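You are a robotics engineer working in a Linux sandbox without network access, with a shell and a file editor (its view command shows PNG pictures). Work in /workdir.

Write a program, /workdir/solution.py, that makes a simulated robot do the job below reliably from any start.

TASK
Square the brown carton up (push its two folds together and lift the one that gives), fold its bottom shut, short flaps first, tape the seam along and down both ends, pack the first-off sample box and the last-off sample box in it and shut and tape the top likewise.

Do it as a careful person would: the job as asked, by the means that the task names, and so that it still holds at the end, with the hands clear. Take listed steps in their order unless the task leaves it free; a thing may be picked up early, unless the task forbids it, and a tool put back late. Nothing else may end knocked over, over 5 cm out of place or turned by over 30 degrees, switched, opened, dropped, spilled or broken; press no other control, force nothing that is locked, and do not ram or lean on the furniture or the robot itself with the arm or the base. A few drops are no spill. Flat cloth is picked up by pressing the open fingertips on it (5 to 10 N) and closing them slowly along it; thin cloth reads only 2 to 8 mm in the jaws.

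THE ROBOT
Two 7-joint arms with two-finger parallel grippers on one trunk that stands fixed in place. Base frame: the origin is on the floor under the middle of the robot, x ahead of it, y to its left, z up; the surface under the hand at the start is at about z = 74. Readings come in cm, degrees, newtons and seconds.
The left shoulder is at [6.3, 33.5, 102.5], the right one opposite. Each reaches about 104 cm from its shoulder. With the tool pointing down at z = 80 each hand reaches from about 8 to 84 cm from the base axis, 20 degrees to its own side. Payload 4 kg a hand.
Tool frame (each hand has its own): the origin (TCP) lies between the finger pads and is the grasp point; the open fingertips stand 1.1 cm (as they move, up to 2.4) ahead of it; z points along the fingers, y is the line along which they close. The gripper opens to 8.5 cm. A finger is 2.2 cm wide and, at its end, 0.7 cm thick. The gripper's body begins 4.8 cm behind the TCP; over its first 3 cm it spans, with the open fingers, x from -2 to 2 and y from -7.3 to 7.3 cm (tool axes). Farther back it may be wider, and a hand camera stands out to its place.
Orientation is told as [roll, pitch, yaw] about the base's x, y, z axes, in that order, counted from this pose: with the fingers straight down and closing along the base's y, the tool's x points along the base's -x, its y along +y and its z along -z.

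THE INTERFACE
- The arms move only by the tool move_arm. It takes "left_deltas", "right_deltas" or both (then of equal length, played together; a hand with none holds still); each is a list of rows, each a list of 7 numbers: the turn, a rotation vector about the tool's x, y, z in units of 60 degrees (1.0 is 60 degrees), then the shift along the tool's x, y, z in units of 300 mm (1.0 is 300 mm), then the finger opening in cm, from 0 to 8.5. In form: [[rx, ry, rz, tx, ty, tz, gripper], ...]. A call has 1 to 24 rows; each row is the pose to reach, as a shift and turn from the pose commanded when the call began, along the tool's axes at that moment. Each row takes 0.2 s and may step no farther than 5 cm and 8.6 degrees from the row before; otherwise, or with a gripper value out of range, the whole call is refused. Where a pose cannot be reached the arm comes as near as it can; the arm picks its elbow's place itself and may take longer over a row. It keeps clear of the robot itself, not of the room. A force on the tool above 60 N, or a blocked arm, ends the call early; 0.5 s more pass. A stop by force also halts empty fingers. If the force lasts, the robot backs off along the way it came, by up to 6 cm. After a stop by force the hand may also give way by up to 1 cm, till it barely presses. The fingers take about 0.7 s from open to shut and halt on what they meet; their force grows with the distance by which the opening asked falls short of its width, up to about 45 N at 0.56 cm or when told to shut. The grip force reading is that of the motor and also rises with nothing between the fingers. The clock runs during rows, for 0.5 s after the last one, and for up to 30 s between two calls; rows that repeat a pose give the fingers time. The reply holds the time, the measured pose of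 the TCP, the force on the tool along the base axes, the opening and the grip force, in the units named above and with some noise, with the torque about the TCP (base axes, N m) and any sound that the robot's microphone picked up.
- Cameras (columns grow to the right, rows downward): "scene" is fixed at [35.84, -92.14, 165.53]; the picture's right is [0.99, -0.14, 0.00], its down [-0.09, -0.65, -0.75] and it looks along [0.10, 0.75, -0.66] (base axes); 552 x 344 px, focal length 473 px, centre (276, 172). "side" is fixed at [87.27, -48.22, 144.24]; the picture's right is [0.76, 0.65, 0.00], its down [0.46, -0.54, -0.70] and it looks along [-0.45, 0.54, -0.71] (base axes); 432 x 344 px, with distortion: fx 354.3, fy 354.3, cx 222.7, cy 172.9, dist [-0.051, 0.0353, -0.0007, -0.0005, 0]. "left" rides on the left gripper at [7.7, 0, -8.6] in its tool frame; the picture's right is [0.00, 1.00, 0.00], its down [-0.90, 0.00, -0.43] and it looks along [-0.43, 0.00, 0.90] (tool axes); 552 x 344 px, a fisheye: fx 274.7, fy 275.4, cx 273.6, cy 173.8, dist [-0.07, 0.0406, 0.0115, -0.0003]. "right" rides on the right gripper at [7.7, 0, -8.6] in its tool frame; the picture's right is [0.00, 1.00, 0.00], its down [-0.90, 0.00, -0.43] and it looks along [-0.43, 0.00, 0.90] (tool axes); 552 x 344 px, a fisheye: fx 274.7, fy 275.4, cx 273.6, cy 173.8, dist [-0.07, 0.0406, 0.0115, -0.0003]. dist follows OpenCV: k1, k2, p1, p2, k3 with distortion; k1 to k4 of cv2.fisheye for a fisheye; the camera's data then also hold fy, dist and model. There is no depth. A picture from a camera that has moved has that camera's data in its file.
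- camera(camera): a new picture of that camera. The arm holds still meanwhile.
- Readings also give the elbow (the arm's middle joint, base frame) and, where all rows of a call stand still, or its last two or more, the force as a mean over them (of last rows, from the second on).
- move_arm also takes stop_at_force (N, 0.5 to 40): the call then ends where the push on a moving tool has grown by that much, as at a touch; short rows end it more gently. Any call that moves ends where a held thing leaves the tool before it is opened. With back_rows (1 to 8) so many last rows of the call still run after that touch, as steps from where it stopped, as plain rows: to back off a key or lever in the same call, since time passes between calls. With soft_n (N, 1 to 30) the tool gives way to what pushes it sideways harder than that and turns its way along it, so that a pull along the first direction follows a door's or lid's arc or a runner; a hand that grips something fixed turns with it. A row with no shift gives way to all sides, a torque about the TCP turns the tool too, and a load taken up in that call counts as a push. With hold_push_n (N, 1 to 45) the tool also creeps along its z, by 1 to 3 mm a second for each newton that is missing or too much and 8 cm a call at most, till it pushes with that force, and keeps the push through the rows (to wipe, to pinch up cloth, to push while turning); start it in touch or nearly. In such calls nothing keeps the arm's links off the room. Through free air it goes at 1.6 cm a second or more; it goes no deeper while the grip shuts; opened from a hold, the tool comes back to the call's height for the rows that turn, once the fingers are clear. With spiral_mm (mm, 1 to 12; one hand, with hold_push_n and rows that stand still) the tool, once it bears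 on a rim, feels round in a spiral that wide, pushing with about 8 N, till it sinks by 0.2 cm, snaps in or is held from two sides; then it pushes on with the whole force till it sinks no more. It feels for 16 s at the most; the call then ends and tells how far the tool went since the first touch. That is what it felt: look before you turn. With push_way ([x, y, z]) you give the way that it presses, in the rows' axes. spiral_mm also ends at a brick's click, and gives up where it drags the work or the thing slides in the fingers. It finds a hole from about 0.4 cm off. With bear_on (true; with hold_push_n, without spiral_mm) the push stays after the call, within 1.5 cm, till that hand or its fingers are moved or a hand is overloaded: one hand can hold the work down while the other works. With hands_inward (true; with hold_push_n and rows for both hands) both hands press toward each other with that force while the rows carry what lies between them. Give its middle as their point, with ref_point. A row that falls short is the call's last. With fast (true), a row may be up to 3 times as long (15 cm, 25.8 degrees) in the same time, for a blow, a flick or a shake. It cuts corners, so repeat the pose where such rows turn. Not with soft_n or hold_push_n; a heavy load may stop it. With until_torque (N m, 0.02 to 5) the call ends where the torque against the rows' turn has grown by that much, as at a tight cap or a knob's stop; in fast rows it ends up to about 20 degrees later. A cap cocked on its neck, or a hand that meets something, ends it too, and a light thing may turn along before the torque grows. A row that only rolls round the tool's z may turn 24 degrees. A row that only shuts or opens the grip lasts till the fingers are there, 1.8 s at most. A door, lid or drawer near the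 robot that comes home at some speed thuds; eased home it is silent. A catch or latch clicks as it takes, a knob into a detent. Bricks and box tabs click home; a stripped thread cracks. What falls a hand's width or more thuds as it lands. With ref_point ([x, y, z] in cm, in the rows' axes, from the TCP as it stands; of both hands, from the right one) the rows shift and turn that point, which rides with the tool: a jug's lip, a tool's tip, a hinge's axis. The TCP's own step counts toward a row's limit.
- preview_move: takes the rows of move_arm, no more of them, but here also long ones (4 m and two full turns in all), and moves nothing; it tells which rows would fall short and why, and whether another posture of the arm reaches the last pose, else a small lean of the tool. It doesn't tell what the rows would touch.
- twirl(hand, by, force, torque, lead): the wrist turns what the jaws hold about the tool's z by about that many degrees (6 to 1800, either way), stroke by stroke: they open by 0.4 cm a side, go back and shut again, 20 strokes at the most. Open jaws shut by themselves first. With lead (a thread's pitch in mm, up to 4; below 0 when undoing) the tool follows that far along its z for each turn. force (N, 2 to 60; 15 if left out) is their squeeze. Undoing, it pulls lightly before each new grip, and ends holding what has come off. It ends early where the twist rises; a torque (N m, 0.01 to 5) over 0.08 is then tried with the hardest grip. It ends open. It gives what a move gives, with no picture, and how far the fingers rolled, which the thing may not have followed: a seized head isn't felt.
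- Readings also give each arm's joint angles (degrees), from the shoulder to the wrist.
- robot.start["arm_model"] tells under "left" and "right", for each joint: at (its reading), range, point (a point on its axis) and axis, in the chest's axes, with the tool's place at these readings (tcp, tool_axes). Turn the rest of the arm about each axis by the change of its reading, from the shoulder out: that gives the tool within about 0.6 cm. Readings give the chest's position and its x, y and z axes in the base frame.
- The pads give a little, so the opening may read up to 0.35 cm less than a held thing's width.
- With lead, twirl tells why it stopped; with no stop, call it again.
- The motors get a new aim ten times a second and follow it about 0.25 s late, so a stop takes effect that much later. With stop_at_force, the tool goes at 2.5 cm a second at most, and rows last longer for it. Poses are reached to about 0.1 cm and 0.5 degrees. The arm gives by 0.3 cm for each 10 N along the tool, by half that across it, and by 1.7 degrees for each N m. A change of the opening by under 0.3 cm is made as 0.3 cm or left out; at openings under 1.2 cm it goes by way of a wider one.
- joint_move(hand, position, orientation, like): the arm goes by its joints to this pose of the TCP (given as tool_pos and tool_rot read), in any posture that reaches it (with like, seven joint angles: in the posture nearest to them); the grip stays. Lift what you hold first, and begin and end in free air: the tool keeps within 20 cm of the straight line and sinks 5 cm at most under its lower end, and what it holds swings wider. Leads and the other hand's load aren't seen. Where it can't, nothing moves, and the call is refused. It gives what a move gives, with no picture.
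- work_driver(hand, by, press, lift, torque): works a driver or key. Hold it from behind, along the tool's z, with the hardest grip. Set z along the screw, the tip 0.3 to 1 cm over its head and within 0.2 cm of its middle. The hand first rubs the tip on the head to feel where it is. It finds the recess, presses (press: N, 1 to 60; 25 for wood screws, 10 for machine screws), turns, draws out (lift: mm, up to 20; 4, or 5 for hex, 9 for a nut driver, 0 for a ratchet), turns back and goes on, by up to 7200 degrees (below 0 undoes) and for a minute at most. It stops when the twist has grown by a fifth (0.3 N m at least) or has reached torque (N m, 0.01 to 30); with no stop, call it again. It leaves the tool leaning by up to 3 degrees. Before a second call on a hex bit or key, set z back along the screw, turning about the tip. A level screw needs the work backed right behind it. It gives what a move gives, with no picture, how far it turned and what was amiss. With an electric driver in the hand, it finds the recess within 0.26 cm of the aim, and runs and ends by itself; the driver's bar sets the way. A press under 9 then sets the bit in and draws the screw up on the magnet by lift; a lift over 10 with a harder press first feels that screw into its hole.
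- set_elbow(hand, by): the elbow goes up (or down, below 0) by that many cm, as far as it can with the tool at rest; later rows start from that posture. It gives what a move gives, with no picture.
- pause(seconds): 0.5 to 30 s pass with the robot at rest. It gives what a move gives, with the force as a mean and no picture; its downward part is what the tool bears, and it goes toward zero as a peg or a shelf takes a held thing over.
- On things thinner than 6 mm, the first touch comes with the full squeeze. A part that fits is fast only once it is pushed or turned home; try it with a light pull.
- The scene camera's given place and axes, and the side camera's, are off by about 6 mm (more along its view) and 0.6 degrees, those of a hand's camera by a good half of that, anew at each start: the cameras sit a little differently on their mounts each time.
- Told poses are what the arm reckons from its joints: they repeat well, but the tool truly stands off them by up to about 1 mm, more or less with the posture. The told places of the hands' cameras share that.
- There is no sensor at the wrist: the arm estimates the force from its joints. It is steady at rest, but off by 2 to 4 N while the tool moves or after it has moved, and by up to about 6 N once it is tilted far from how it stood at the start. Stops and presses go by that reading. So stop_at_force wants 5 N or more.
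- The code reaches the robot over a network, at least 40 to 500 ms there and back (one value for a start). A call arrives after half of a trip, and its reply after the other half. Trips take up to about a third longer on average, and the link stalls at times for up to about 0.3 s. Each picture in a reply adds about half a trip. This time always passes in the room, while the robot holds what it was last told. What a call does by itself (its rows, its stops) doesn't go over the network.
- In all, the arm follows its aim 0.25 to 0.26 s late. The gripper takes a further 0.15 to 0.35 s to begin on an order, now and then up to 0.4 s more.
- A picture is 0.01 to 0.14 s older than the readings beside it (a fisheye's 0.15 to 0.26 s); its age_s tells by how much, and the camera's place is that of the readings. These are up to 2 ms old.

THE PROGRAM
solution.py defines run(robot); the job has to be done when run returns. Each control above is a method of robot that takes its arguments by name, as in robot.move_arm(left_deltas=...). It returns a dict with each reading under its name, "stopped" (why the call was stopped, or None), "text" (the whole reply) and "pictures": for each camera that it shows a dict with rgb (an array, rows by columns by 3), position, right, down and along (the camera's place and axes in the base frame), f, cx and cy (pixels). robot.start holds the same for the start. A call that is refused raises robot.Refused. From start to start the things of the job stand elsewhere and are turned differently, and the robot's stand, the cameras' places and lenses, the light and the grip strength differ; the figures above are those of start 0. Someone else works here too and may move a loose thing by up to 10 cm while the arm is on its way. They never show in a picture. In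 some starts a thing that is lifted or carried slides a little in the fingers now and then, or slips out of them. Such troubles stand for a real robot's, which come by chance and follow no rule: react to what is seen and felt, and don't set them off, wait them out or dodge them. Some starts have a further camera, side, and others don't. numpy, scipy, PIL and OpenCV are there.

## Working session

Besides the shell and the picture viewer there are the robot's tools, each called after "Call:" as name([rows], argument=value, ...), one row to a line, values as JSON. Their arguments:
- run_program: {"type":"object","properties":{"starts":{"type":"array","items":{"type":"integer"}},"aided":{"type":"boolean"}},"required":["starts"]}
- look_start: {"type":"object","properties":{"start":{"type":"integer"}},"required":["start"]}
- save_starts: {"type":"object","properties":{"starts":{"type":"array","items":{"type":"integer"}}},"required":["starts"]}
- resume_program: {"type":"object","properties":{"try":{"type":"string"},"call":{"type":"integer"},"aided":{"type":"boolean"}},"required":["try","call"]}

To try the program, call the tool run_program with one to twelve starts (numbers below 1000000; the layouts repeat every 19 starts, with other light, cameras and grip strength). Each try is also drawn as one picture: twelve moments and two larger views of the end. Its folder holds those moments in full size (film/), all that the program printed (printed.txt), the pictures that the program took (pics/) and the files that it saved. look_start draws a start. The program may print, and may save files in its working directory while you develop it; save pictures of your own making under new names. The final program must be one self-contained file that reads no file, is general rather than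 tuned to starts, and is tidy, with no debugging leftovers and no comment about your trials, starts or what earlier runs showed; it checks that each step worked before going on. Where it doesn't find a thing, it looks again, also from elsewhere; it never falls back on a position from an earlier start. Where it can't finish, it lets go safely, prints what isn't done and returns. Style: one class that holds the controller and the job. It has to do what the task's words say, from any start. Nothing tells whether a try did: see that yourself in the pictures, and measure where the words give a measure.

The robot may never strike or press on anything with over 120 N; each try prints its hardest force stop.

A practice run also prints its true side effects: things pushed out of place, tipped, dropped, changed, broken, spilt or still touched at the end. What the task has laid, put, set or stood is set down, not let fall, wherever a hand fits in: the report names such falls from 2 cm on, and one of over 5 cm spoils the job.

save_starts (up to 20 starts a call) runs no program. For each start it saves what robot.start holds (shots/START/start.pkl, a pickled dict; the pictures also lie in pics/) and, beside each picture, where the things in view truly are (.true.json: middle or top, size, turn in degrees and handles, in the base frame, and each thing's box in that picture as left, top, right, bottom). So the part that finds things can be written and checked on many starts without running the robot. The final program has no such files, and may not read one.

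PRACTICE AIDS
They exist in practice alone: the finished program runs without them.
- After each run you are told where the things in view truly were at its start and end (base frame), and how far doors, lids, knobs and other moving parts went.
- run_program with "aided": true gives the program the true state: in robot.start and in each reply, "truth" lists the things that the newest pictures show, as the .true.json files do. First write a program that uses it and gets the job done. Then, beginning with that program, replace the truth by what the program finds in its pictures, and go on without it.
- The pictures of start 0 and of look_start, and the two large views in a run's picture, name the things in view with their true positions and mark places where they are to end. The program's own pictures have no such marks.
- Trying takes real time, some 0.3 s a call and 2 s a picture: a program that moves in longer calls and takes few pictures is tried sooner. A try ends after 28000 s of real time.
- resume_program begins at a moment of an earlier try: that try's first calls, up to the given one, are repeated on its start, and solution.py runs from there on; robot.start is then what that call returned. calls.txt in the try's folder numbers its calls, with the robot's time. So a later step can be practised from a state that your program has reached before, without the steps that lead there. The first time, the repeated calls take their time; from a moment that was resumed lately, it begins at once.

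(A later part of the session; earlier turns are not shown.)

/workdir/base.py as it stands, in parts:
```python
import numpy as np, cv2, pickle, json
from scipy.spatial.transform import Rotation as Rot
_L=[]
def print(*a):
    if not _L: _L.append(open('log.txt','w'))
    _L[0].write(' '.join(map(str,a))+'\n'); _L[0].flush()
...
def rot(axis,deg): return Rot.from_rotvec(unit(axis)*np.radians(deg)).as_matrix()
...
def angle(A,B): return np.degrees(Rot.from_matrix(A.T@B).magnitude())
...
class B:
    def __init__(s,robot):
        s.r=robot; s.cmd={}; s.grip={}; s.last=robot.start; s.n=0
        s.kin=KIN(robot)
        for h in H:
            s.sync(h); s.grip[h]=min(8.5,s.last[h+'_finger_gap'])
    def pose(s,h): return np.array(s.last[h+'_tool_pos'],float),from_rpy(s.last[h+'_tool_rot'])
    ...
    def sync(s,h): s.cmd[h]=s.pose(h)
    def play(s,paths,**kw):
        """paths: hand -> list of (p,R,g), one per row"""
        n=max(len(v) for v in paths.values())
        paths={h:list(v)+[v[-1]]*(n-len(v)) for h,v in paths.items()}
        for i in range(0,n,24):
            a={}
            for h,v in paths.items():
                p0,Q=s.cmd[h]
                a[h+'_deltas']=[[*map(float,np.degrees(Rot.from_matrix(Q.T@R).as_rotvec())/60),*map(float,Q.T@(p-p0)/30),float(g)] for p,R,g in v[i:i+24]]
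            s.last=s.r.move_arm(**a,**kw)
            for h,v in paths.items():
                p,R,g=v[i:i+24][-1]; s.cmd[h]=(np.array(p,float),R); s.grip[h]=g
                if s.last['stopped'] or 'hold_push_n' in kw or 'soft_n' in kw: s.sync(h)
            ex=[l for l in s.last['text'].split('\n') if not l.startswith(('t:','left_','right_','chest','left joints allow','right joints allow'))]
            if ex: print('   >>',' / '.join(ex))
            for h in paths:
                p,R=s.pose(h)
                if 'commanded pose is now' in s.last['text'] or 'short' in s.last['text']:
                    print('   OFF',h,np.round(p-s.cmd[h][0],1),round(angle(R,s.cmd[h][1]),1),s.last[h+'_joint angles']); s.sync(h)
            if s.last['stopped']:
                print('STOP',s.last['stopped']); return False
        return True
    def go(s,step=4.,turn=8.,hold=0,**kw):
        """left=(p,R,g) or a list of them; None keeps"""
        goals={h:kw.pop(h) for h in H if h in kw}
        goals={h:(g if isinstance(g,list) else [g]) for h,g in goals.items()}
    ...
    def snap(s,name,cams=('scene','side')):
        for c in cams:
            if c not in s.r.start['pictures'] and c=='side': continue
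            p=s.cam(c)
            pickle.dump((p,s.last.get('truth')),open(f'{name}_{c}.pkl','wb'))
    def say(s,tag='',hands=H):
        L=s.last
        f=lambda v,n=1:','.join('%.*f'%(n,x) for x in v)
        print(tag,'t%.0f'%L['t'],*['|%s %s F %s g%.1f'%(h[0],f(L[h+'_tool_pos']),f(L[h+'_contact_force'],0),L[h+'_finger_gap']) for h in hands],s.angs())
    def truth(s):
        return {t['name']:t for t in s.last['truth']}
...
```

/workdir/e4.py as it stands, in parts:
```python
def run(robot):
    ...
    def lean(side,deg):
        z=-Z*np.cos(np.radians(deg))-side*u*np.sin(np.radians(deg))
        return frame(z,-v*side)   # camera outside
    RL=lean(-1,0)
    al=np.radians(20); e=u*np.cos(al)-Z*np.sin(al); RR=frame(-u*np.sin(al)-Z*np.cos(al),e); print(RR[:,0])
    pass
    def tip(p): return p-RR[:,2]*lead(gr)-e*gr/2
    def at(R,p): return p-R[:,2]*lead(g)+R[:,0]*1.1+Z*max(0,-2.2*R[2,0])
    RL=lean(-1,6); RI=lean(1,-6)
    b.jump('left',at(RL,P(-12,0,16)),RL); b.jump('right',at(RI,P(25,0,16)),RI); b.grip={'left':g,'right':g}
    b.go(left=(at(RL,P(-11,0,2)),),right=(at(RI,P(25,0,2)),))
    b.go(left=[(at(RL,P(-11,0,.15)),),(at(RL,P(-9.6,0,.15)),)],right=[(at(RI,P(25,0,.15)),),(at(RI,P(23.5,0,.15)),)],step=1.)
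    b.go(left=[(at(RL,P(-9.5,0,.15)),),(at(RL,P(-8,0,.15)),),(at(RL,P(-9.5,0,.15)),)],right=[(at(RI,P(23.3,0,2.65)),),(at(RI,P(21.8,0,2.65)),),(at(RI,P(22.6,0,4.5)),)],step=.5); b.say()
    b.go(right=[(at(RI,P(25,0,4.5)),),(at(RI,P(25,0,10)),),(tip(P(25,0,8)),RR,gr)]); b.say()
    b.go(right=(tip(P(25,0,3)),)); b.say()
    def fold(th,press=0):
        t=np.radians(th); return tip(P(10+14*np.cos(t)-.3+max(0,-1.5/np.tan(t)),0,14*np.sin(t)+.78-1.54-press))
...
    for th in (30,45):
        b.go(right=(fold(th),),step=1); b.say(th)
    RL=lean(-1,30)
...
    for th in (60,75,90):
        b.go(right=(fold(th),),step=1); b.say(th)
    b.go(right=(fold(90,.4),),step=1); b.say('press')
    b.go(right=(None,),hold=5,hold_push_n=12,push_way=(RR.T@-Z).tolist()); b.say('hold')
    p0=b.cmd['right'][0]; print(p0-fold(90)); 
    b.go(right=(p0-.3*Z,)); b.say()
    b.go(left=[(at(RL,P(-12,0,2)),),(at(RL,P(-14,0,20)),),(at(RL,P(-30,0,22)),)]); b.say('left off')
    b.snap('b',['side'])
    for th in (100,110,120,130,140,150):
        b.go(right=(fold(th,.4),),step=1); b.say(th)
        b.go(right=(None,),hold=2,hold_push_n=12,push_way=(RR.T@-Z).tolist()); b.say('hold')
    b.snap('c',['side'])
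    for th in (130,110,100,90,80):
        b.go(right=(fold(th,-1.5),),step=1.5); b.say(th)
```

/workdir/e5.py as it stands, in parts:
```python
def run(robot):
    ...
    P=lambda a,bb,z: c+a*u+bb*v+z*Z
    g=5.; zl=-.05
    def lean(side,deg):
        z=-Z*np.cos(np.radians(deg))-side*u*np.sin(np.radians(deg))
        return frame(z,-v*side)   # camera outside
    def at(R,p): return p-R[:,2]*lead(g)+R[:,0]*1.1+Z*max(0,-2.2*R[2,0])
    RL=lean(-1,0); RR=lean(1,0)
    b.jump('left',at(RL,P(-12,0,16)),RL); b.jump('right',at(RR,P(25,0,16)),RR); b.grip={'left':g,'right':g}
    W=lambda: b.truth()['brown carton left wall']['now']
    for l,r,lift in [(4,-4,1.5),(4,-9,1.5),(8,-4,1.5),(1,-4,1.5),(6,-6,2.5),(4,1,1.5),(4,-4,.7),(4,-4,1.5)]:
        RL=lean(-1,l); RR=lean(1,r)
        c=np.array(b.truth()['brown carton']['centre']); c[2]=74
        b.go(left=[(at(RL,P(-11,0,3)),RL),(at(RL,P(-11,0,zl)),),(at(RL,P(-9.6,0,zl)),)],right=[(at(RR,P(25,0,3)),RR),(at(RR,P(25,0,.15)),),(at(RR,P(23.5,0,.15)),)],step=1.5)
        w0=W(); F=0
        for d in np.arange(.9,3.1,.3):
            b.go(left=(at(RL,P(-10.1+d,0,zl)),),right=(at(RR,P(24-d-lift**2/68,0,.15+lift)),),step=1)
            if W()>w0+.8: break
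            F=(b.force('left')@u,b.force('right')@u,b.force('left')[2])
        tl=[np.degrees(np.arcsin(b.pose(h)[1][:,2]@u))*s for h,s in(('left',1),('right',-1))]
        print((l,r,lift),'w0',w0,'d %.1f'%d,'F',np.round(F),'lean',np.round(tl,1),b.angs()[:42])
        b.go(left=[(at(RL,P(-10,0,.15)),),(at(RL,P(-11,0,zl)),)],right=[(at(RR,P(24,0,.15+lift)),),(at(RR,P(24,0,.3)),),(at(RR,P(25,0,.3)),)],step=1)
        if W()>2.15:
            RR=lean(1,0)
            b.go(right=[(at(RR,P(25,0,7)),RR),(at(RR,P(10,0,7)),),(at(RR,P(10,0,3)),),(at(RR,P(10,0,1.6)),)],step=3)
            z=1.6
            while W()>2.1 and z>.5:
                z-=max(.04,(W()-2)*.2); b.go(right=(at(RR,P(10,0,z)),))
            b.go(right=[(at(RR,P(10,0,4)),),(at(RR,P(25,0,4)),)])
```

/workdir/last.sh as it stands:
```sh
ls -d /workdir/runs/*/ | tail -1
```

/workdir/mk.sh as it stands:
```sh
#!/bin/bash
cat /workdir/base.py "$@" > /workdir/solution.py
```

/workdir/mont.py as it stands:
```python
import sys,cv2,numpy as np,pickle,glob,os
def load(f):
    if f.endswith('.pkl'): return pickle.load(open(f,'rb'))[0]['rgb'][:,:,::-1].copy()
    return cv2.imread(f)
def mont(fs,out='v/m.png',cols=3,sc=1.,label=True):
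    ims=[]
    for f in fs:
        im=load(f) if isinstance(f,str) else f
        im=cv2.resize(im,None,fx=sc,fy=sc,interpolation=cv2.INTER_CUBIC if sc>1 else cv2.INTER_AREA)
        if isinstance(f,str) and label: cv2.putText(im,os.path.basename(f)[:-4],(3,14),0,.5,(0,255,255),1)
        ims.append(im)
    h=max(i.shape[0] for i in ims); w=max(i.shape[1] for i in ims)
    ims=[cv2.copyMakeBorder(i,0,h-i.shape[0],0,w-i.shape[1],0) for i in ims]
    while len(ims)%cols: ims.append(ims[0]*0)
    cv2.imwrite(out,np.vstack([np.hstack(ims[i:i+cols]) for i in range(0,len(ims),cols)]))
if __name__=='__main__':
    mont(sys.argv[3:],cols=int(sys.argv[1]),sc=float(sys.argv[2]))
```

```bash
cd /workdir; cat $(./last.sh)log.txt | sed 's/ B .*//'
```

```text
jump left [ 26.  43.   6.  66.  -4.  71. -94.] [26.9, 42.9, 7.6, 66.1, -5.3, 71.3, -93.7] None
jump right [   4.   24.   -4.  100.    2.   56. -115.] [6.6, 24.4, -0.5, 100.0, 0.2, 55.6, -113.1] None
(4, -4, 1.5) w0 2.0 d 2.1 F [-22.  25.   3.] lean [ 2.4 -5.7] |C 56.2,-2.3,74.2 y-106.0 t0 W7.2
(4, -9, 1.5) w0 2.0 d 2.1 F [-21.  24.   3.] lean [  2.4 -10.6] |C 56.2,-2.2,74.2 y-106.0 t0 W7.4
(8, -4, 1.5) w0 2.0 d 1.5 F [-14.  16.   3.] lean [ 7.  -5.2] |C 56.1,-2.2,74.4 y-106.0 t1 W3.8
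(1, -4, 1.5) w0 2.0 d 1.5 F [-15.  18.   2.] lean [-0.1 -5.2] |C 56.0,-2.1,74.4 y-106.0 t1 W3.9
(6, -6, 2.5) w0 2.0 d 1.8 F [-18.  20.   4.] lean [ 4.6 -7.5] |C 56.0,-2.0,74.2 y-106.0 t0 W11.8
(4, 1, 1.5) w0 2.0 d 2.7 F [-28.  33.   4.] lean [ 2.  -1.2] |C 56.1,-1.8,74.4 y-106.0 t1 W4.0
(4, -4, 0.7) w0 2.0 d 1.8 F [-17.  20.   2.] lean [ 2.7 -5.3] |C 56.1,-1.8,74.2 y-106.0 t0 W3.7
(4, -4, 1.5) w0 2.0 d 2.1 F [-20.  25.   3.] lean [ 2.4 -5.6] |C 56.1,-1.7,74.2 y-106.0 t0 W7.5
```

```bash
cd /workdir
python3 - <<'E'
s=open('e4.py').read()
i=s.index("    b.go(left=[(at(RL,P(-11,0,.15))"); j=s.index("    b.go(right=[(at(RI,P(25,0,4.5))")
s=s[:i]+'''    b.go(left=[(at(RL,P(-11,0,-.05)),),(at(RL,P(-9.6,0,-.05)),)],right=[(at(RI,P(25,0,.15)),),(at(RI,P(23.5,0,.15)),)],step=1.)
    b.go(left=[(at(RL,P(-9.4,0,-.05)),),(at(RL,P(-7.3,0,-.05)),)],right=[(at(RI,P(23.3,0,2)),),(at(RI,P(21.2,0,2)),)],step=.3,hold=2); b.say()
    b.go(left=(at(RL,P(-9.5,0,.05)),),right=(at(RI,P(22.4,0,4.5)),),step=.5); b.say()
    if b.truth()['brown carton left wall']['now']<4: return
'''+s[j:]
s=s.replace("lean(-1,6)","lean(-1,7)")
open('e4.py','w').write(s)
E
./mk.sh e4.py
```

```text
(no output)
```

Call:
run_program(starts=[3], aided=true)

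```text
start 3: the program ran to its end; ended at 68 s after 38 calls; force stops 0; side effects: none; picture: runs/010_start3/film.png
truly, at the start (base frame, cm): brown carton middle [43.5, 1.8, 74.2], turned -79.0 degrees; first-off sample box middle [33.0, 26.8, 77.4], turned 150.0 degrees; brown carton inside top [39.1, 0.9, 81.3], turned -79.0 degrees; last-off sample box middle [54.5, 23.0, 77.4], turned 91.0 degrees; brown carton back wall middle [46.2, -11.9, 75.1], turned to 178.0 degrees (shut 90.0, open 0.0); brown carton back bottom flap middle [37.8, -13.6, 75.1], turned to 0.0 degrees (shut 90.0, open 0.0); brown carton right wall middle [46.8, -14.9, 74.4], turned to 2.0 degrees (shut 90.0, open 0.0); brown carton back top flap middle [54.7, -10.2, 75.1], turned to 0.0 degrees (shut 90.0, open 0.0); brown carton right bottom flap middle [38.7, -16.5, 74.4], turned to -0.0 degrees (shut 90.0, open 0.0); brown carton right top flap middle [54.9, -13.2, 74.4], turned to -0.0 degrees (shut 90.0, open 0.0); brown carton left wall middle [42.9, 4.8, 74.8], turned to 2.0 degrees (shut 90.0, open 0.0); brown carton front bottom flap middle [35.0, 0.1, 74.2], turned to 0.0 degrees (shut 90.0, open 0.0); brown carton left bottom flap middle [34.8, 3.1, 74.8], turned to 0.0 degrees (shut 90.0, open 0.0); brown carton front top flap middle [51.9, 3.5, 74.2], turned to 0.0 degrees (shut 90.0, open 0.0); brown carton left top flap middle [51.0, 6.4, 74.8], turned to 0.0 degrees (shut 90.0, open 0.0); leaflet middle [75.4, -3.9, 87.3], turned -91.0 degrees
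truly, at the end (base frame, cm): brown carton middle [43.8, 1.5, 74.2], turned -79.0 degrees; first-off sample box middle [33.0, 26.8, 77.4], turned 150.0 degrees; brown carton inside top [39.4, 0.7, 81.3], turned -79.0 degrees; last-off sample box middle [54.5, 23.0, 77.4], turned 91.0 degrees; brown carton back wall middle [46.4, -12.2, 75.1], turned to 177.8 degrees (shut 90.0, open 0.0); brown carton right wall middle [47.0, -15.2, 74.4], turned to 2.2 degrees (shut 90.0, open 0.0); brown carton back bottom flap middle [37.9, -13.9, 75.1], turned to -0.0 degrees (shut 90.0, open 0.0); brown carton back top flap middle [54.9, -10.6, 75.1], turned to -0.0 degrees (shut 90.0, open 0.0); brown carton right bottom flap middle [38.9, -16.8, 74.4], turned to -0.1 degrees (shut 90.0, open 0.0); brown carton right top flap middle [55.1, -13.7, 74.4], turned to -0.1 degrees (shut 90.0, open 0.0); brown carton left wall middle [43.2, 4.5, 74.8], turned to 2.2 degrees (shut 90.0, open 0.0); brown carton front bottom flap middle [35.3, -0.1, 74.2], turned to 0.1 degrees (shut 90.0, open 0.0); brown carton front top flap middle [52.3, 3.1, 74.2], turned to 0.0 degrees (shut 90.0, open 0.0); brown carton left bottom flap middle [35.1, 2.9, 74.8], turned to -0.0 degrees (shut 90.0, open 0.0); brown carton left top flap middle [51.3, 6.0, 74.8], turned to -0.0 degrees (shut 90.0, open 0.0); leaflet middle [75.4, -3.9, 87.3], turned -91.0 degrees
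truly, parts that move: brown carton back wall turns from 90 (shut) to 0 (open) degrees: 178 at the start, 167.6 to 178 on the way, 177.8 at the end; brown carton back bottom flap turns from 90 (shut) to 0 (open) degrees: 0 at the start, 0 to 0 on the way, -0 at the end; brown carton right wall turns from 90 (shut) to 0 (open) degrees: 2 at the start, 2 to 12.4 on the way, 2.2 at the end; brown carton back top flap turns from 90 (shut) to 0 (open) degrees: 0 at the start, 0 to 0 on the way, -0 at the end; brown carton right bottom flap turns from 90 (shut) to 0 (open) degrees: -0 at the start, -0.1 to -0 on the way, -0.1 at the end; brown carton right top flap turns from 90 (shut) to 0 (open) degrees: -0 at the start, -0.1 to -0 on the way, -0.1 at the end; brown carton left wall turns from 90 (shut) to 0 (open) degrees: 2 at the start, 2 to 12.4 on the way, 2.2 at the end; brown carton front bottom flap turns from 90 (shut) to 0 (open) degrees: 0 at the start, 0 to 0.1 on the way, 0.1 at the end
```

```bash
cd /workdir; cat $(./last.sh)log.txt | sed 's/ B .*//'; tail -1 $(./last.sh)calls.txt;  python3 mont.py 2 1.2 $(./last.sh)*.pkl
```

```text
[9.81627183e-01 1.90808995e-01 6.93889390e-18]
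jump left [  11.   18.  -15.  111.   -1.   47. -125.] [12.3, 18.3, -13.4, 110.8, -1.8, 47.4, -124.5] None
jump right [ 22.  25.   8. 100.   3.  56. -96.] [23.2, 24.9, 9.3, 99.5, 2.5, 56.5, -95.2] None
 t24 |l 41.4,12.9,76.2 F -6,43,13 g5.1 |r 48.2,-22.4,78.3 F 7,-41,4 g5.0 |C 43.5,1.8,74.2 y-79.0 t0 W10.2
   >> stopped in row 6 (left hand): the held thing left the tool; the commanded pose is now the measured one
   OFF left [0. 0. 0.] 0.0 [18.6, 38.5, -9.5, 117.8, 2.9, 20.9, -129.4]
   OFF right [0. 0. 0.] 0.0 [26.1, 36.5, 9.7, 106.3, 1.9, 38.8, -99.0]
STOP stopped in row 6 (left hand): the held thing left the tool; the commanded pose is now the measured one
 t27 |l 41.3,13.2,76.2 F -1,4,1 g5.0 |r 48.2,-21.9,80.7 F -0,-4,-2 g5.0 |C 43.7,2.1,74.7 y-79.0 t3 W12.4
 t30 |l 41.3,13.0,76.3 F -1,0,-2 g5.0 |r 48.0,-21.3,84.8 F 0,1,-3 g4.5 |C 43.7,1.9,74.2 y-79.0 t0 W2.0
 t31 |l 41.3,13.0,76.3 F -1,0,-2 g5.0 |r 47.9,-21.2,79.8 F 0,-1,3 g4.5 |C 43.7,1.9,74.2 y-79.0 t0 W2.0
 t33 |l 41.4,12.7,76.4 F -2,1,-2 g5.0 |r 47.6,-19.1,80.9 F 3,-2,0 g4.5 |C 43.8,1.6,74.2 y-79.0 t0 W2.1
30 t34 |l 41.4,12.7,76.4 F -2,1,-1 g5.0 |r 47.4,-18.2,83.1 F 1,-0,-2 g4.5 |C 43.8,1.6,74.2 y-79.0 t0 W2.1
45 t36 |l 41.4,12.7,76.4 F -2,1,-1 g5.0 |r 46.9,-15.9,86.0 F 2,-1,-0 g4.5 |C 43.8,1.6,74.2 y-79.0 t0 W2.1
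 t37 |l 41.3,13.4,76.7 F -1,-0,0 g5.0 |r 46.9,-16.0,85.9 F 1,-0,0 g4.5 |C 43.8,1.5,74.2 y-79.0 t0 W2.2
60 t38 |l 41.3,13.4,76.6 F -0,-1,-0 g5.0 |r 46.5,-13.1,88.2 F 0,-2,1 g4.5 |C 43.8,1.5,74.2 y-79.0 t0 W2.2
75 t40 |l 41.3,13.4,76.6 F -0,-1,-1 g5.0 |r 45.8,-9.9,89.6 F 1,-0,-2 g4.5 |C 43.8,1.5,74.2 y-79.0 t0 W2.2
90 t41 |l 41.3,13.4,76.6 F -0,-1,-0 g5.0 |r 45.1,-6.3,90.0 F 2,0,-1 g4.5 |C 43.8,1.5,74.2 y-79.0 t0 W2.2
press t42 |l 41.3,13.4,76.6 F -0,-2,-0 g5.0 |r 45.1,-6.3,89.7 F 1,3,0 g4.5 |C 43.8,1.5,74.2 y-79.0 t0 W2.2
hold t44 |l 41.3,13.4,76.6 F -0,-2,-0 g5.0 |r 45.1,-6.3,87.7 F 2,1,2 g4.5 |C 43.8,1.5,74.2 y-79.0 t0 W2.2
[ 0.02331586  0.08278228 -2.34484938]
 t45 |l 41.3,13.4,76.6 F -0,-1,-0 g5.0 |r 45.1,-6.3,87.4 F 0,2,2 g4.5 |C 43.8,1.5,74.2 y-79.0 t0 W2.2
left off t48 |l 37.2,33.2,98.3 F 1,0,-0 g5.0 |r 45.1,-6.3,87.4 F -1,1,1 g4.5 |C 43.8,1.5,74.2 y-79.0 t0 W2.2
100 t49 |l 37.3,33.2,98.3 F 0,2,1 g5.0 |r 44.7,-4.2,89.5 F 2,1,-0 g4.5 |C 43.8,1.5,74.2 y-79.0 t0 W2.2
hold t50 |l 37.3,33.2,98.3 F 0,2,1 g5.0 |r 44.6,-4.2,88.0 F 0,1,0 g4.5 |C 43.8,1.5,74.2 y-79.0 t0 W2.2
110 t52 |l 37.3,33.2,98.3 F 1,2,1 g5.0 |r 44.3,-2.2,88.8 F 1,-0,-0 g4.5 |C 43.8,1.5,74.2 y-79.0 t0 W2.2
hold t53 |l 37.3,33.2,98.3 F 1,2,1 g5.0 |r 44.2,-2.2,87.3 F 3,-1,-1 g4.5 |C 43.8,1.5,74.2 y-79.0 t0 W2.2
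120 t54 |l 37.3,33.2,98.3 F 1,2,1 g5.0 |r 44.0,-0.4,87.7 F 2,-1,-0 g4.5 |C 43.8,1.5,74.2 y-79.0 t0 W2.2
hold t55 |l 37.3,33.2,98.3 F 1,2,1 g5.0 |r 43.9,-0.3,86.4 F 1,-1,-0 g4.5 |C 43.8,1.5,74.2 y-79.0 t0 W2.2
130 t56 |l 37.3,33.2,98.3 F 0,2,1 g5.0 |r 43.6,1.2,86.3 F 1,-1,-0 g4.5 |C 43.8,1.5,74.2 y-79.0 t0 W2.2
hold t58 |l 37.3,33.2,98.3 F 1,2,1 g5.0 |r 43.6,1.2,84.8 F 2,2,0 g4.5 |C 43.8,1.5,74.2 y-79.0 t0 W2.2
140 t59 |l 37.3,33.2,98.3 F 0,2,1 g5.0 |r 43.4,2.4,84.7 F 1,-0,1 g4.5 |C 43.8,1.5,74.2 y-79.0 t0 W2.2
hold t60 |l 37.3,33.2,98.3 F 1,2,1 g5.0 |r 43.4,2.4,83.7 F 1,1,-1 g4.5 |C 43.8,1.5,74.2 y-79.0 t0 W2.2
150 t61 |l 37.3,33.2,98.3 F 1,2,1 g5.0 |r 43.2,3.0,82.6 F -0,-0,2 g4.5 |C 43.8,1.5,74.2 y-79.0 t0 W2.2
hold t62 |l 37.3,33.2,98.3 F 1,2,1 g5.0 |r 43.2,3.0,81.4 F 2,2,-1 g4.5 |C 43.8,1.5,74.2 y-79.0 t0 W2.2
130 t64 |l 37.3,33.2,98.3 F 1,2,1 g5.0 |r 43.7,1.3,88.2 F 2,1,-1 g4.5 |C 43.8,1.5,74.2 y-79.0 t0 W2.2
110 t65 |l 37.3,33.2,98.3 F 1,2,1 g5.0 |r 44.3,-2.1,90.7 F 0,1,-3 g4.5 |C 43.8,1.5,74.2 y-79.0 t0 W2.2
100 t66 |l 37.3,33.2,98.3 F 1,2,1 g5.0 |r 44.7,-4.2,91.3 F -0,2,-2 g4.5 |C 43.8,1.5,74.2 y-79.0 t0 W2.2
90 t67 |l 37.3,33.2,98.3 F 0,2,1 g5.0 |r 45.1,-6.3,91.6 F 1,1,-1 g4.5 |C 43.8,1.5,74.2 y-79.0 t0 W2.2
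80 t68 |l 37.3,33.2,98.3 F 0,2,1 g5.0 |r 45.5,-8.7,91.3 F 2,2,-2 g4.5 |C 43.8,1.5,74.2 y-79.0 t0 W2.2
38 68.4 s move_arm
```

View /workdir/v/m.png

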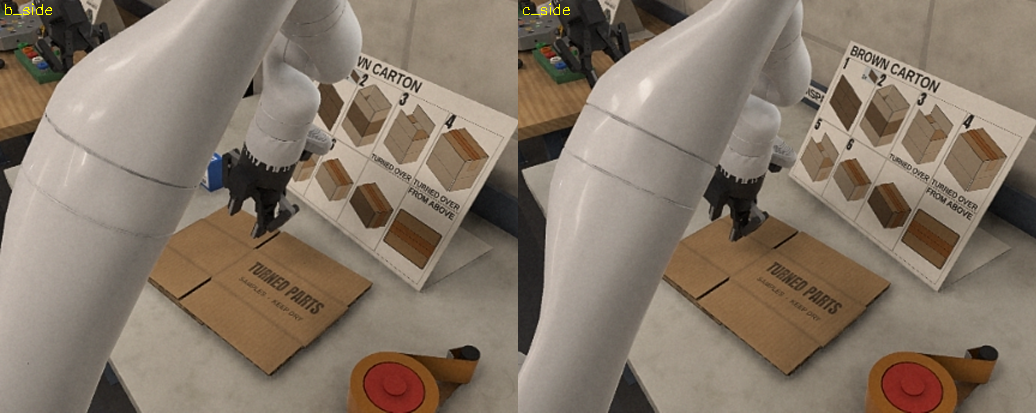

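```bash
cd /workdir
python3 - <<'E'
s=open('base.py').read()
s=s.replace("""            if s.last['stopped']:
                print('STOP',s.last['stopped']); return False""","""            if s.last['stopped']:
                if 'left the tool' in s.last['stopped']:
                    k=i+int(re.search(r'row (\\d+)',s.last['stopped']).group(1))
                    rest={h:[v[min(k,n-1)]]+v[k+1:] for h,v in paths.items()}
                    return s.go(**{h:rest[h] for h in rest},**kw)
                return False""").replace("import numpy as np,","import re, numpy as np,")
s=s.replace("print('   OFF',h,np.round(p-s.cmd[h][0],1),round(angle(R,s.cmd[h][1]),1),s.last[h+'_joint angles']); s.sync(h)","s.sync(h)")
s=s.replace("if ex: print('   >>',' / '.join(ex))","if ex: print('   >>',' / '.join(ex)[:200].replace('; the commanded pose is now the measured one',''))")
open('base.py','w').write(s)
s=open('e4.py').read()
i=s.index("    b.go(left=(at(RL,P(-9.5,0,.05))"); j=s.index("    def fold(")
s=s[:i]+'''    W=lambda: b.truth()['brown carton left wall']['now']
    if W()<4: return
    def edge(th,drop=.5): t=np.radians(th); return P(10+14*np.cos(t),0,14*np.sin(t)-drop+.3)
    b.go(left=(at(RL,P(-9.4,0,.05)),),right=(at(RI,P(23.,0,3)),),step=.5); b.say()
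    b.go(right=[(at(RI,edge(th)-.6*u),) for th in (20,30,40,50)],step=1); b.say()
    RL=lean(-1,30); RI=lean(1,0)
    b.go(left=(at(RL,P(-9.9,0,.15)),RL),right=(at(RI,edge(60,1.5)),RI)); b.say()
    b.go(right=[(at(RI,edge(th,1.5)),) for th in (70,80,90)],step=1); b.say()
    b.go(right=[(at(RI,edge(th,1.5)+.5*u),) for th in (80,70,60,50,40,30)],step=2); b.say()
    b.go(right=[(at(RI,P(24,0,8)),),(at(RI,P(24,0,14)),),(tip(P(24,0,13)),RR,gr)]); b.say()
    if W()<20: return
'''+s[j:]
s=s.replace("""    b.go(left=(at(RL,P(-9.9,0,.15)),),right=(fold(20),),step=.7); b.say()
    for th in (30,45):
        b.go(right=(fold(th),),step=1); b.say(th)
    RL=lean(-1,30)
    b.go(left=(at(RL,P(-9.9,0,.2)),RL)); b.say()
    for th in (60,75,90):""","""    b.go(right=(fold(30)+1.5*u,),step=1.5); b.say()
    for th in (30,45,60,75,90):""")
s=s.replace("    for th in (100,110,120,130,140,150):","    if W()<70: return\n    for th in (100,110,120,130,140,150):")
s=s.replace("b.go(right=(None,),hold=2,hold_push_n=12,push_way=(RR.T@-Z).tolist()); b.say('hold')","if th==130: b.snap('b2',['side'])").replace("fold(th,.4)","fold(th,.6)")
open('e4.py','w').write(s)
E
./mk.sh e4.py
```

```text
(no output)
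```

Call:
run_program(starts=[3], aided=true)

```text
start 3: the program ran to its end; ended at 73 s after 37 calls; force stops 1, the hardest at 63 N; side effects: none; picture: runs/011_start3/film.png
truly, at the start (base frame, cm): brown carton middle [43.5, 1.8, 74.2], turned -79.0 degrees; first-off sample box middle [33.0, 26.8, 77.4], turned 150.0 degrees; brown carton inside top [39.1, 0.9, 81.3], turned -79.0 degrees; last-off sample box middle [54.5, 23.0, 77.4], turned 91.0 degrees; brown carton back wall middle [46.2, -11.9, 75.1], turned to 178.0 degrees (shut 90.0, open 0.0); brown carton back bottom flap middle [37.8, -13.6, 75.1], turned to 0.0 degrees (shut 90.0, open 0.0); brown carton right wall middle [46.8, -14.9, 74.4], turned to 2.0 degrees (shut 90.0, open 0.0); brown carton back top flap middle [54.7, -10.2, 75.1], turned to 0.0 degrees (shut 90.0, open 0.0); brown carton right bottom flap middle [38.7, -16.5, 74.4], turned to -0.0 degrees (shut 90.0, open 0.0); brown carton right top flap middle [54.9, -13.2, 74.4], turned to -0.0 degrees (shut 90.0, open 0.0); brown carton left wall middle [42.9, 4.8, 74.8], turned to 2.0 degrees (shut 90.0, open 0.0); brown carton front bottom flap middle [35.0, 0.1, 74.2], turned to 0.0 degrees (shut 90.0, open 0.0); brown carton left bottom flap middle [34.8, 3.1, 74.8], turned to 0.0 degrees (shut 90.0, open 0.0); brown carton front top flap middle [51.9, 3.5, 74.2], turned to 0.0 degrees (shut 90.0, open 0.0); brown carton left top flap middle [51.0, 6.4, 74.8], turned to 0.0 degrees (shut 90.0, open 0.0); leaflet middle [75.4, -3.9, 87.3], turned -91.0 degrees
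truly, at the end (base frame, cm): brown carton middle [43.5, 4.4, 74.2], turned -80.0 degrees; first-off sample box middle [33.0, 26.8, 77.4], turned 150.0 degrees; brown carton inside top [39.1, 3.7, 81.3], turned -80.0 degrees; last-off sample box middle [54.6, 23.0, 77.4], turned 92.0 degrees; brown carton right wall middle [45.3, -5.8, 81.4], turned to 88.2 degrees (shut 90.0, open 0.0); brown carton right bottom flap middle [37.2, -7.2, 81.3], turned to -0.0 degrees (shut 90.0, open 0.0); brown carton back wall middle [43.6, 4.0, 88.5], turned to 91.8 degrees (shut 90.0, open 0.0); brown carton right top flap middle [53.4, -4.4, 81.3], turned to -0.0 degrees (shut 90.0, open 0.0); brown carton back bottom flap middle [35.1, 2.5, 88.5], turned to 0.0 degrees (shut 90.0, open 0.0); brown carton back top flap middle [52.1, 5.5, 88.5], turned to 0.0 degrees (shut 90.0, open 0.0); brown carton front bottom flap middle [35.0, 3.0, 74.2], turned to 0.4 degrees (shut 90.0, open 0.0); brown carton front top flap middle [52.0, 5.9, 74.2], turned to 0.0 degrees (shut 90.0, open 0.0); brown carton left wall middle [41.8, 14.3, 81.4], turned to 88.2 degrees (shut 90.0, open 0.0); brown carton left bottom flap middle [33.7, 12.8, 81.4], turned to 0.0 degrees (shut 90.0, open 0.0); brown carton left top flap middle [49.9, 15.7, 81.4], turned to 0.1 degrees (shut 90.0, open 0.0); leaflet middle [75.4, -3.9, 87.3], turned -91.0 degrees
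truly, parts that move: brown carton back wall turns from 90 (shut) to 0 (open) degrees: 178 at the start, 45 to 178 on the way, 91.8 at the end; brown carton back bottom flap turns from 90 (shut) to 0 (open) degrees: 0 at the start, 0 to 0 on the way, 0 at the end; brown carton right wall turns from 90 (shut) to 0 (open) degrees: 2 at the start, 2 to 135 on the way, 88.2 at the end; brown carton back top flap turns from 90 (shut) to 0 (open) degrees: 0 at the start, 0 to 0 on the way, 0 at the end; brown carton right bottom flap turns from 90 (shut) to 0 (open) degrees: -0 at the start, -0 to -0 on the way, -0 at the end; brown carton right top flap turns from 90 (shut) to 0 (open) degrees: -0 at the start, -0 to -0 on the way, -0 at the end; brown carton left wall turns from 90 (shut) to 0 (open) degrees: 2 at the start, 2 to 135 on the way, 88.2 at the end; brown carton front bottom flap turns from 90 (shut) to 0 (open) degrees: 0 at the start, 0 to 0.4 on the way, 0.4 at the end
```

```bash
cd /workdir; cat $(./last.sh)log.txt | sed 's/ B .*//'; tail -1 $(./last.sh)calls.txt;  python3 mont.py 3 1 $(./last.sh)*.pkl
```

```text
[9.81627183e-01 1.90808995e-01 6.93889390e-18]
jump left [  11.   18.  -15.  111.   -1.   47. -125.] [10.3, 18.3, -15.8, 111.2, -0.9, 46.8, -125.4] None
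jump right [ 22.  25.   8. 100.   3.  56. -96.] [22.8, 24.9, 8.8, 99.4, 2.6, 56.5, -94.8] None
 t24 |l 41.3,12.8,76.2 F -8,43,10 g5.1 |r 48.2,-22.4,78.3 F 6,-40,3 g5.0 |C 43.5,1.8,74.2 y-79.0 t0 W9.9
   >> stopped in row 5 (left hand): the held thing left the tool
 t27 |l 41.2,13.0,76.2 F -4,15,0 g5.0 |r 48.2,-22.4,79.2 F 4,-12,-2 g5.0 |C 43.7,2.0,74.8 y-79.0 t4 W5.1
 t30 |l 41.4,12.4,76.2 F -1,6,-2 g5.0 |r 47.3,-17.2,86.8 F 1,-5,2 g5.0 |C 44.0,1.2,74.2 y-79.0 t0 W58.7
 t31 |l 41.3,13.4,76.6 F -2,3,-3 g5.0 |r 47.0,-15.9,87.1 F 2,-2,1 g5.0 |C 43.9,1.6,74.7 y-79.0 t3 W65.6
 t34 |l 41.2,13.4,76.5 F -1,4,-2 g5.0 |r 45.7,-9.1,89.0 F 1,-3,0 g5.0 |C 43.9,1.5,74.9 y-79.0 t3 W96.0
 t37 |l 41.3,13.4,76.5 F -0,2,-1 g5.0 |r 48.0,-21.4,81.9 F 1,0,3 g5.0 |C 43.9,1.6,74.6 y-79.0 t2 W38.9
 t40 |l 41.3,13.4,76.5 F 0,1,-0 g5.0 |r 47.8,-20.3,89.8 F 1,-1,-0 g4.5 |C 43.9,1.5,74.5 y-79.0 t2 W38.7
 t42 |l 41.3,13.4,76.5 F 0,2,0 g5.0 |r 47.6,-19.6,83.0 F 1,2,2 g4.5 |C 43.8,2.3,74.2 y-79.0 t0 W30.5
30 t43 |l 41.3,13.4,76.5 F 0,2,-0 g5.0 |r 47.4,-18.2,83.0 F -0,1,1 g4.5 |C 43.8,2.4,74.2 y-79.0 t0 W30.5
45 t45 |l 41.2,13.4,76.7 F -1,2,2 g5.0 |r 47.0,-16.0,86.0 F 2,-0,-1 g4.5 |C 43.8,2.3,74.2 y-79.0 t0 W44.5
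60 t46 |l 41.3,13.5,76.8 F -2,2,6 g5.0 |r 46.4,-13.1,88.2 F 2,-1,-1 g4.6 |C 43.8,2.1,74.2 y-79.0 t0 W60.7
75 t48 |l 41.3,13.5,76.6 F -0,2,2 g5.0 |r 45.8,-9.9,89.6 F 0,-1,-1 g4.6 |C 43.9,1.6,74.2 y-79.0 t0 W77.7
90 t49 |l 41.2,13.4,76.5 F -0,1,-0 g5.0 |r 45.1,-6.3,90.1 F 2,-2,-1 g4.6 |C 44.0,1.2,74.3 y-79.0 t1 W95.0
press t50 |l 41.2,13.4,76.5 F -0,1,-0 g5.0 |r 45.1,-6.3,89.8 F -0,-0,1 g4.6 |C 44.0,1.2,74.2 y-79.0 t0 W95.6
hold t52 |l 41.2,13.4,76.5 F -0,1,-1 g5.0 |r 45.1,-6.2,89.7 F 0,1,12 g4.7 |C 44.0,1.2,74.2 y-79.0 t0 W96.5
[ 0.03331586  0.17278228 -0.33484938]
 t52 |l 41.2,13.4,76.5 F 0,1,-1 g5.0 |r 45.1,-6.0,89.6 F -2,-0,18 g4.8 |C 44.0,1.2,74.2 y-79.0 t0 W97.1
left off t56 |l 37.3,33.2,98.3 F -0,0,-2 g5.0 |r 45.1,-6.0,89.6 F -2,-0,18 g4.8 |C 44.0,1.2,74.2 y-79.0 t0 W97.2
100 t58 |l 37.3,33.2,98.3 F -0,0,-2 g5.0 |r 44.7,-4.1,89.2 F 0,4,12 g4.6 |C 44.0,1.2,74.2 y-79.0 t0 W106.2
   >> stopped in row 3 (right hand): the held thing left the tool
110 t61 |l 37.3,33.2,98.3 F -0,-0,-2 g5.0 |r 44.3,-2.2,88.5 F -2,1,1 g4.6 |C 43.9,1.6,74.2 y-79.0 t0 W115.1
120 t62 |l 37.3,33.2,98.3 F -0,0,-2 g5.0 |r 44.0,-0.4,87.5 F 1,1,1 g4.6 |C 43.8,1.7,74.2 y-79.0 t0 W123.4
130 t63 |l 37.3,33.2,98.3 F -0,-0,-2 g5.0 |r 43.7,1.2,86.1 F 1,-0,1 g4.6 |C 43.9,1.9,74.2 y-79.0 t0 W132.8
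140 t65 |l 37.3,33.2,98.4 F 0,0,-1 g5.0 |r 43.7,2.3,85.6 F -0,-6,25 g4.7 |C 44.0,2.8,74.2 y-79.0 t0 W135.0
   >> stops so far: 1, the hardest at 63 N / stopped in row 3 (right hand): the force on the tool passed its limit at 63 N (the readings are from after the stop)
150 t67 |l 37.3,33.2,98.3 F -1,1,-1 g5.0 |r 43.9,2.6,85.8 F -0,-1,7 g4.1 |C 44.1,3.5,74.2 y-79.0 t0 W135.0
   >> stops so far: 1, the hardest at 63 N
130 t68 |l 37.3,33.2,98.3 F 0,1,-0 g5.0 |r 43.6,1.2,87.9 F 0,2,-2 g4.5 |C 43.5,4.1,74.2 y-80.0 t0 W120.1
   >> stops so far: 1, the hardest at 63 N
110 t70 |l 37.3,33.2,98.3 F -0,1,0 g5.0 |r 44.2,-2.2,90.3 F 2,2,1 g4.5 |C 43.5,4.4,74.2 y-80.0 t0 W100.2
   >> stops so far: 1, the hardest at 63 N
100 t71 |l 37.3,33.2,98.3 F -0,2,0 g5.0 |r 44.6,-4.3,91.0 F 3,2,-0 g4.5 |C 43.5,4.4,74.2 y-80.0 t0 W91.4
   >> stops so far: 1, the hardest at 63 N
90 t72 |l 37.3,33.2,98.3 F -0,2,0 g5.0 |r 45.0,-6.4,91.2 F -0,0,0 g4.5 |C 43.5,4.4,74.2 y-80.0 t0 W88.2
   >> stops so far: 1, the hardest at 63 N
80 t73 |l 37.3,33.2,98.3 F -0,2,-0 g5.0 |r 45.5,-8.8,91.0 F 0,2,-2 g4.5 |C 43.5,4.4,74.2 y-80.0 t0 W88.2
37 72.8 s move_arm
```

View /workdir/v/m.png

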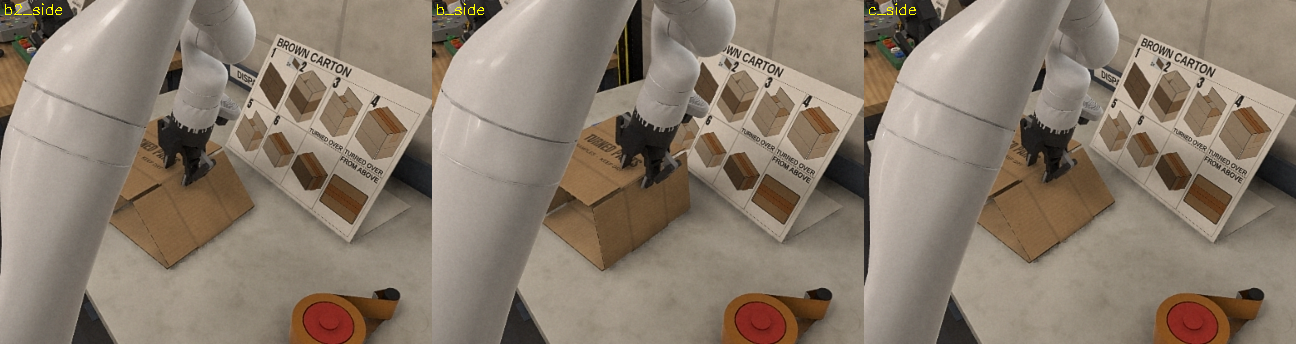

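```bash
cd /workdir
cat > cam.py <<'E'
def project(pic,P):
    d=np.asarray(P,float)-pic['position']
    x,y,z=d@pic['right'],d@pic['down'],d@pic['along']
    k=pic.get('dist'); fy=pic.get('fy',pic['f'])
    if pic.get('model')=='fisheye':
        r=np.maximum(np.hypot(x,y),1e-9); t=np.arctan2(r,z); t2=t*t
        s=t*(1+t2*(k[0]+t2*(k[1]+t2*(k[2]+t2*k[3]))))/r; a,b=x*s,y*s
    else:
        z=np.maximum(z,1e-3); a,b=x/z,y/z
        if k is not None:
            r2=np.minimum(a*a+b*b,2); s=1+r2*(k[0]+r2*(k[1]+r2*k[4]))
            a,b=a*s+2*k[2]*a*b+k[3]*(r2+2*a*a),b*s+k[2]*(r2+2*b*b)+2*k[3]*a*b
    return np.stack([pic['cx']+pic['f']*a,pic['cy']+fy*b],-1)
def rays(pic,px):
    px=np.asarray(px,float).reshape(-1,1,2)
    K=np.array([[pic['f'],0,pic['cx']],[0,pic.get('fy',pic['f']),pic['cy']],[0,0,1]])
    if pic.get('model')=='fisheye': n=cv2.fisheye.undistortPoints(px,K,np.array(pic['dist']))
    else: n=cv2.undistortPoints(px,K,np.array(pic.get('dist',np.zeros(5))))
    n=n.reshape(-1,2); d=n[:,:1]*pic['right']+n[:,1:]*pic['down']+pic['along']
    return d/np.linalg.norm(d,axis=1,keepdims=True)
def ortho(pic,o,a,b,ra,rb,res=.05):
    A,Bb=np.meshgrid(np.arange(*ra,res),np.arange(rb[1],rb[0],-res))
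    px=project(pic,o+A[...,None]*a+Bb[...,None]*b).astype(np.float32)
    return cv2.remap(pic['rgb'],px[...,0],px[...,1],cv2.INTER_CUBIC)
def grid(im,ra,rb,res=.05,st=2):
    im=im.copy()
    for x in range(int(np.ceil(ra[0]/st))*st,int(ra[1]),st):
        c=int((x-ra[0])/res); cv2.putText(im,str(x),(c-6,10),0,.35,(0,0,255),1)
        for y in range(int(np.ceil(rb[0]/st))*st,int(rb[1]),st):
            r=int((rb[1]-y)/res); cv2.drawMarker(im,(c,r),(0,255,255),0,4); cv2.putText(im,str(y),(0,r+4),0,.35,(0,0,255),1)
    return im
E
cat > t2.py <<'E'
exec(open('base.py').read().replace('def print','def _p')); exec(open('cam.py').read())
from mont import mont
a=rot(Z,24)@X; b=np.cross(Z,a); out=[]
for n,z in(('gun2',79.5),('gun4',79.5),('gun3',78.3),('gun5',74.2)):
    p=pickle.load(open(f'runs/002_start0/{n}_right.pkl','rb'))[0]
    out.append(grid(ortho(p,np.array([49.1,-38.5,z]),a,b,(-17,18),(-8,8),.045),(-17,18),(-8,8),.045)[:,:,::-1])
mont(out,cols=2)
E
python3 t2.py
```

```text
(no output)
```

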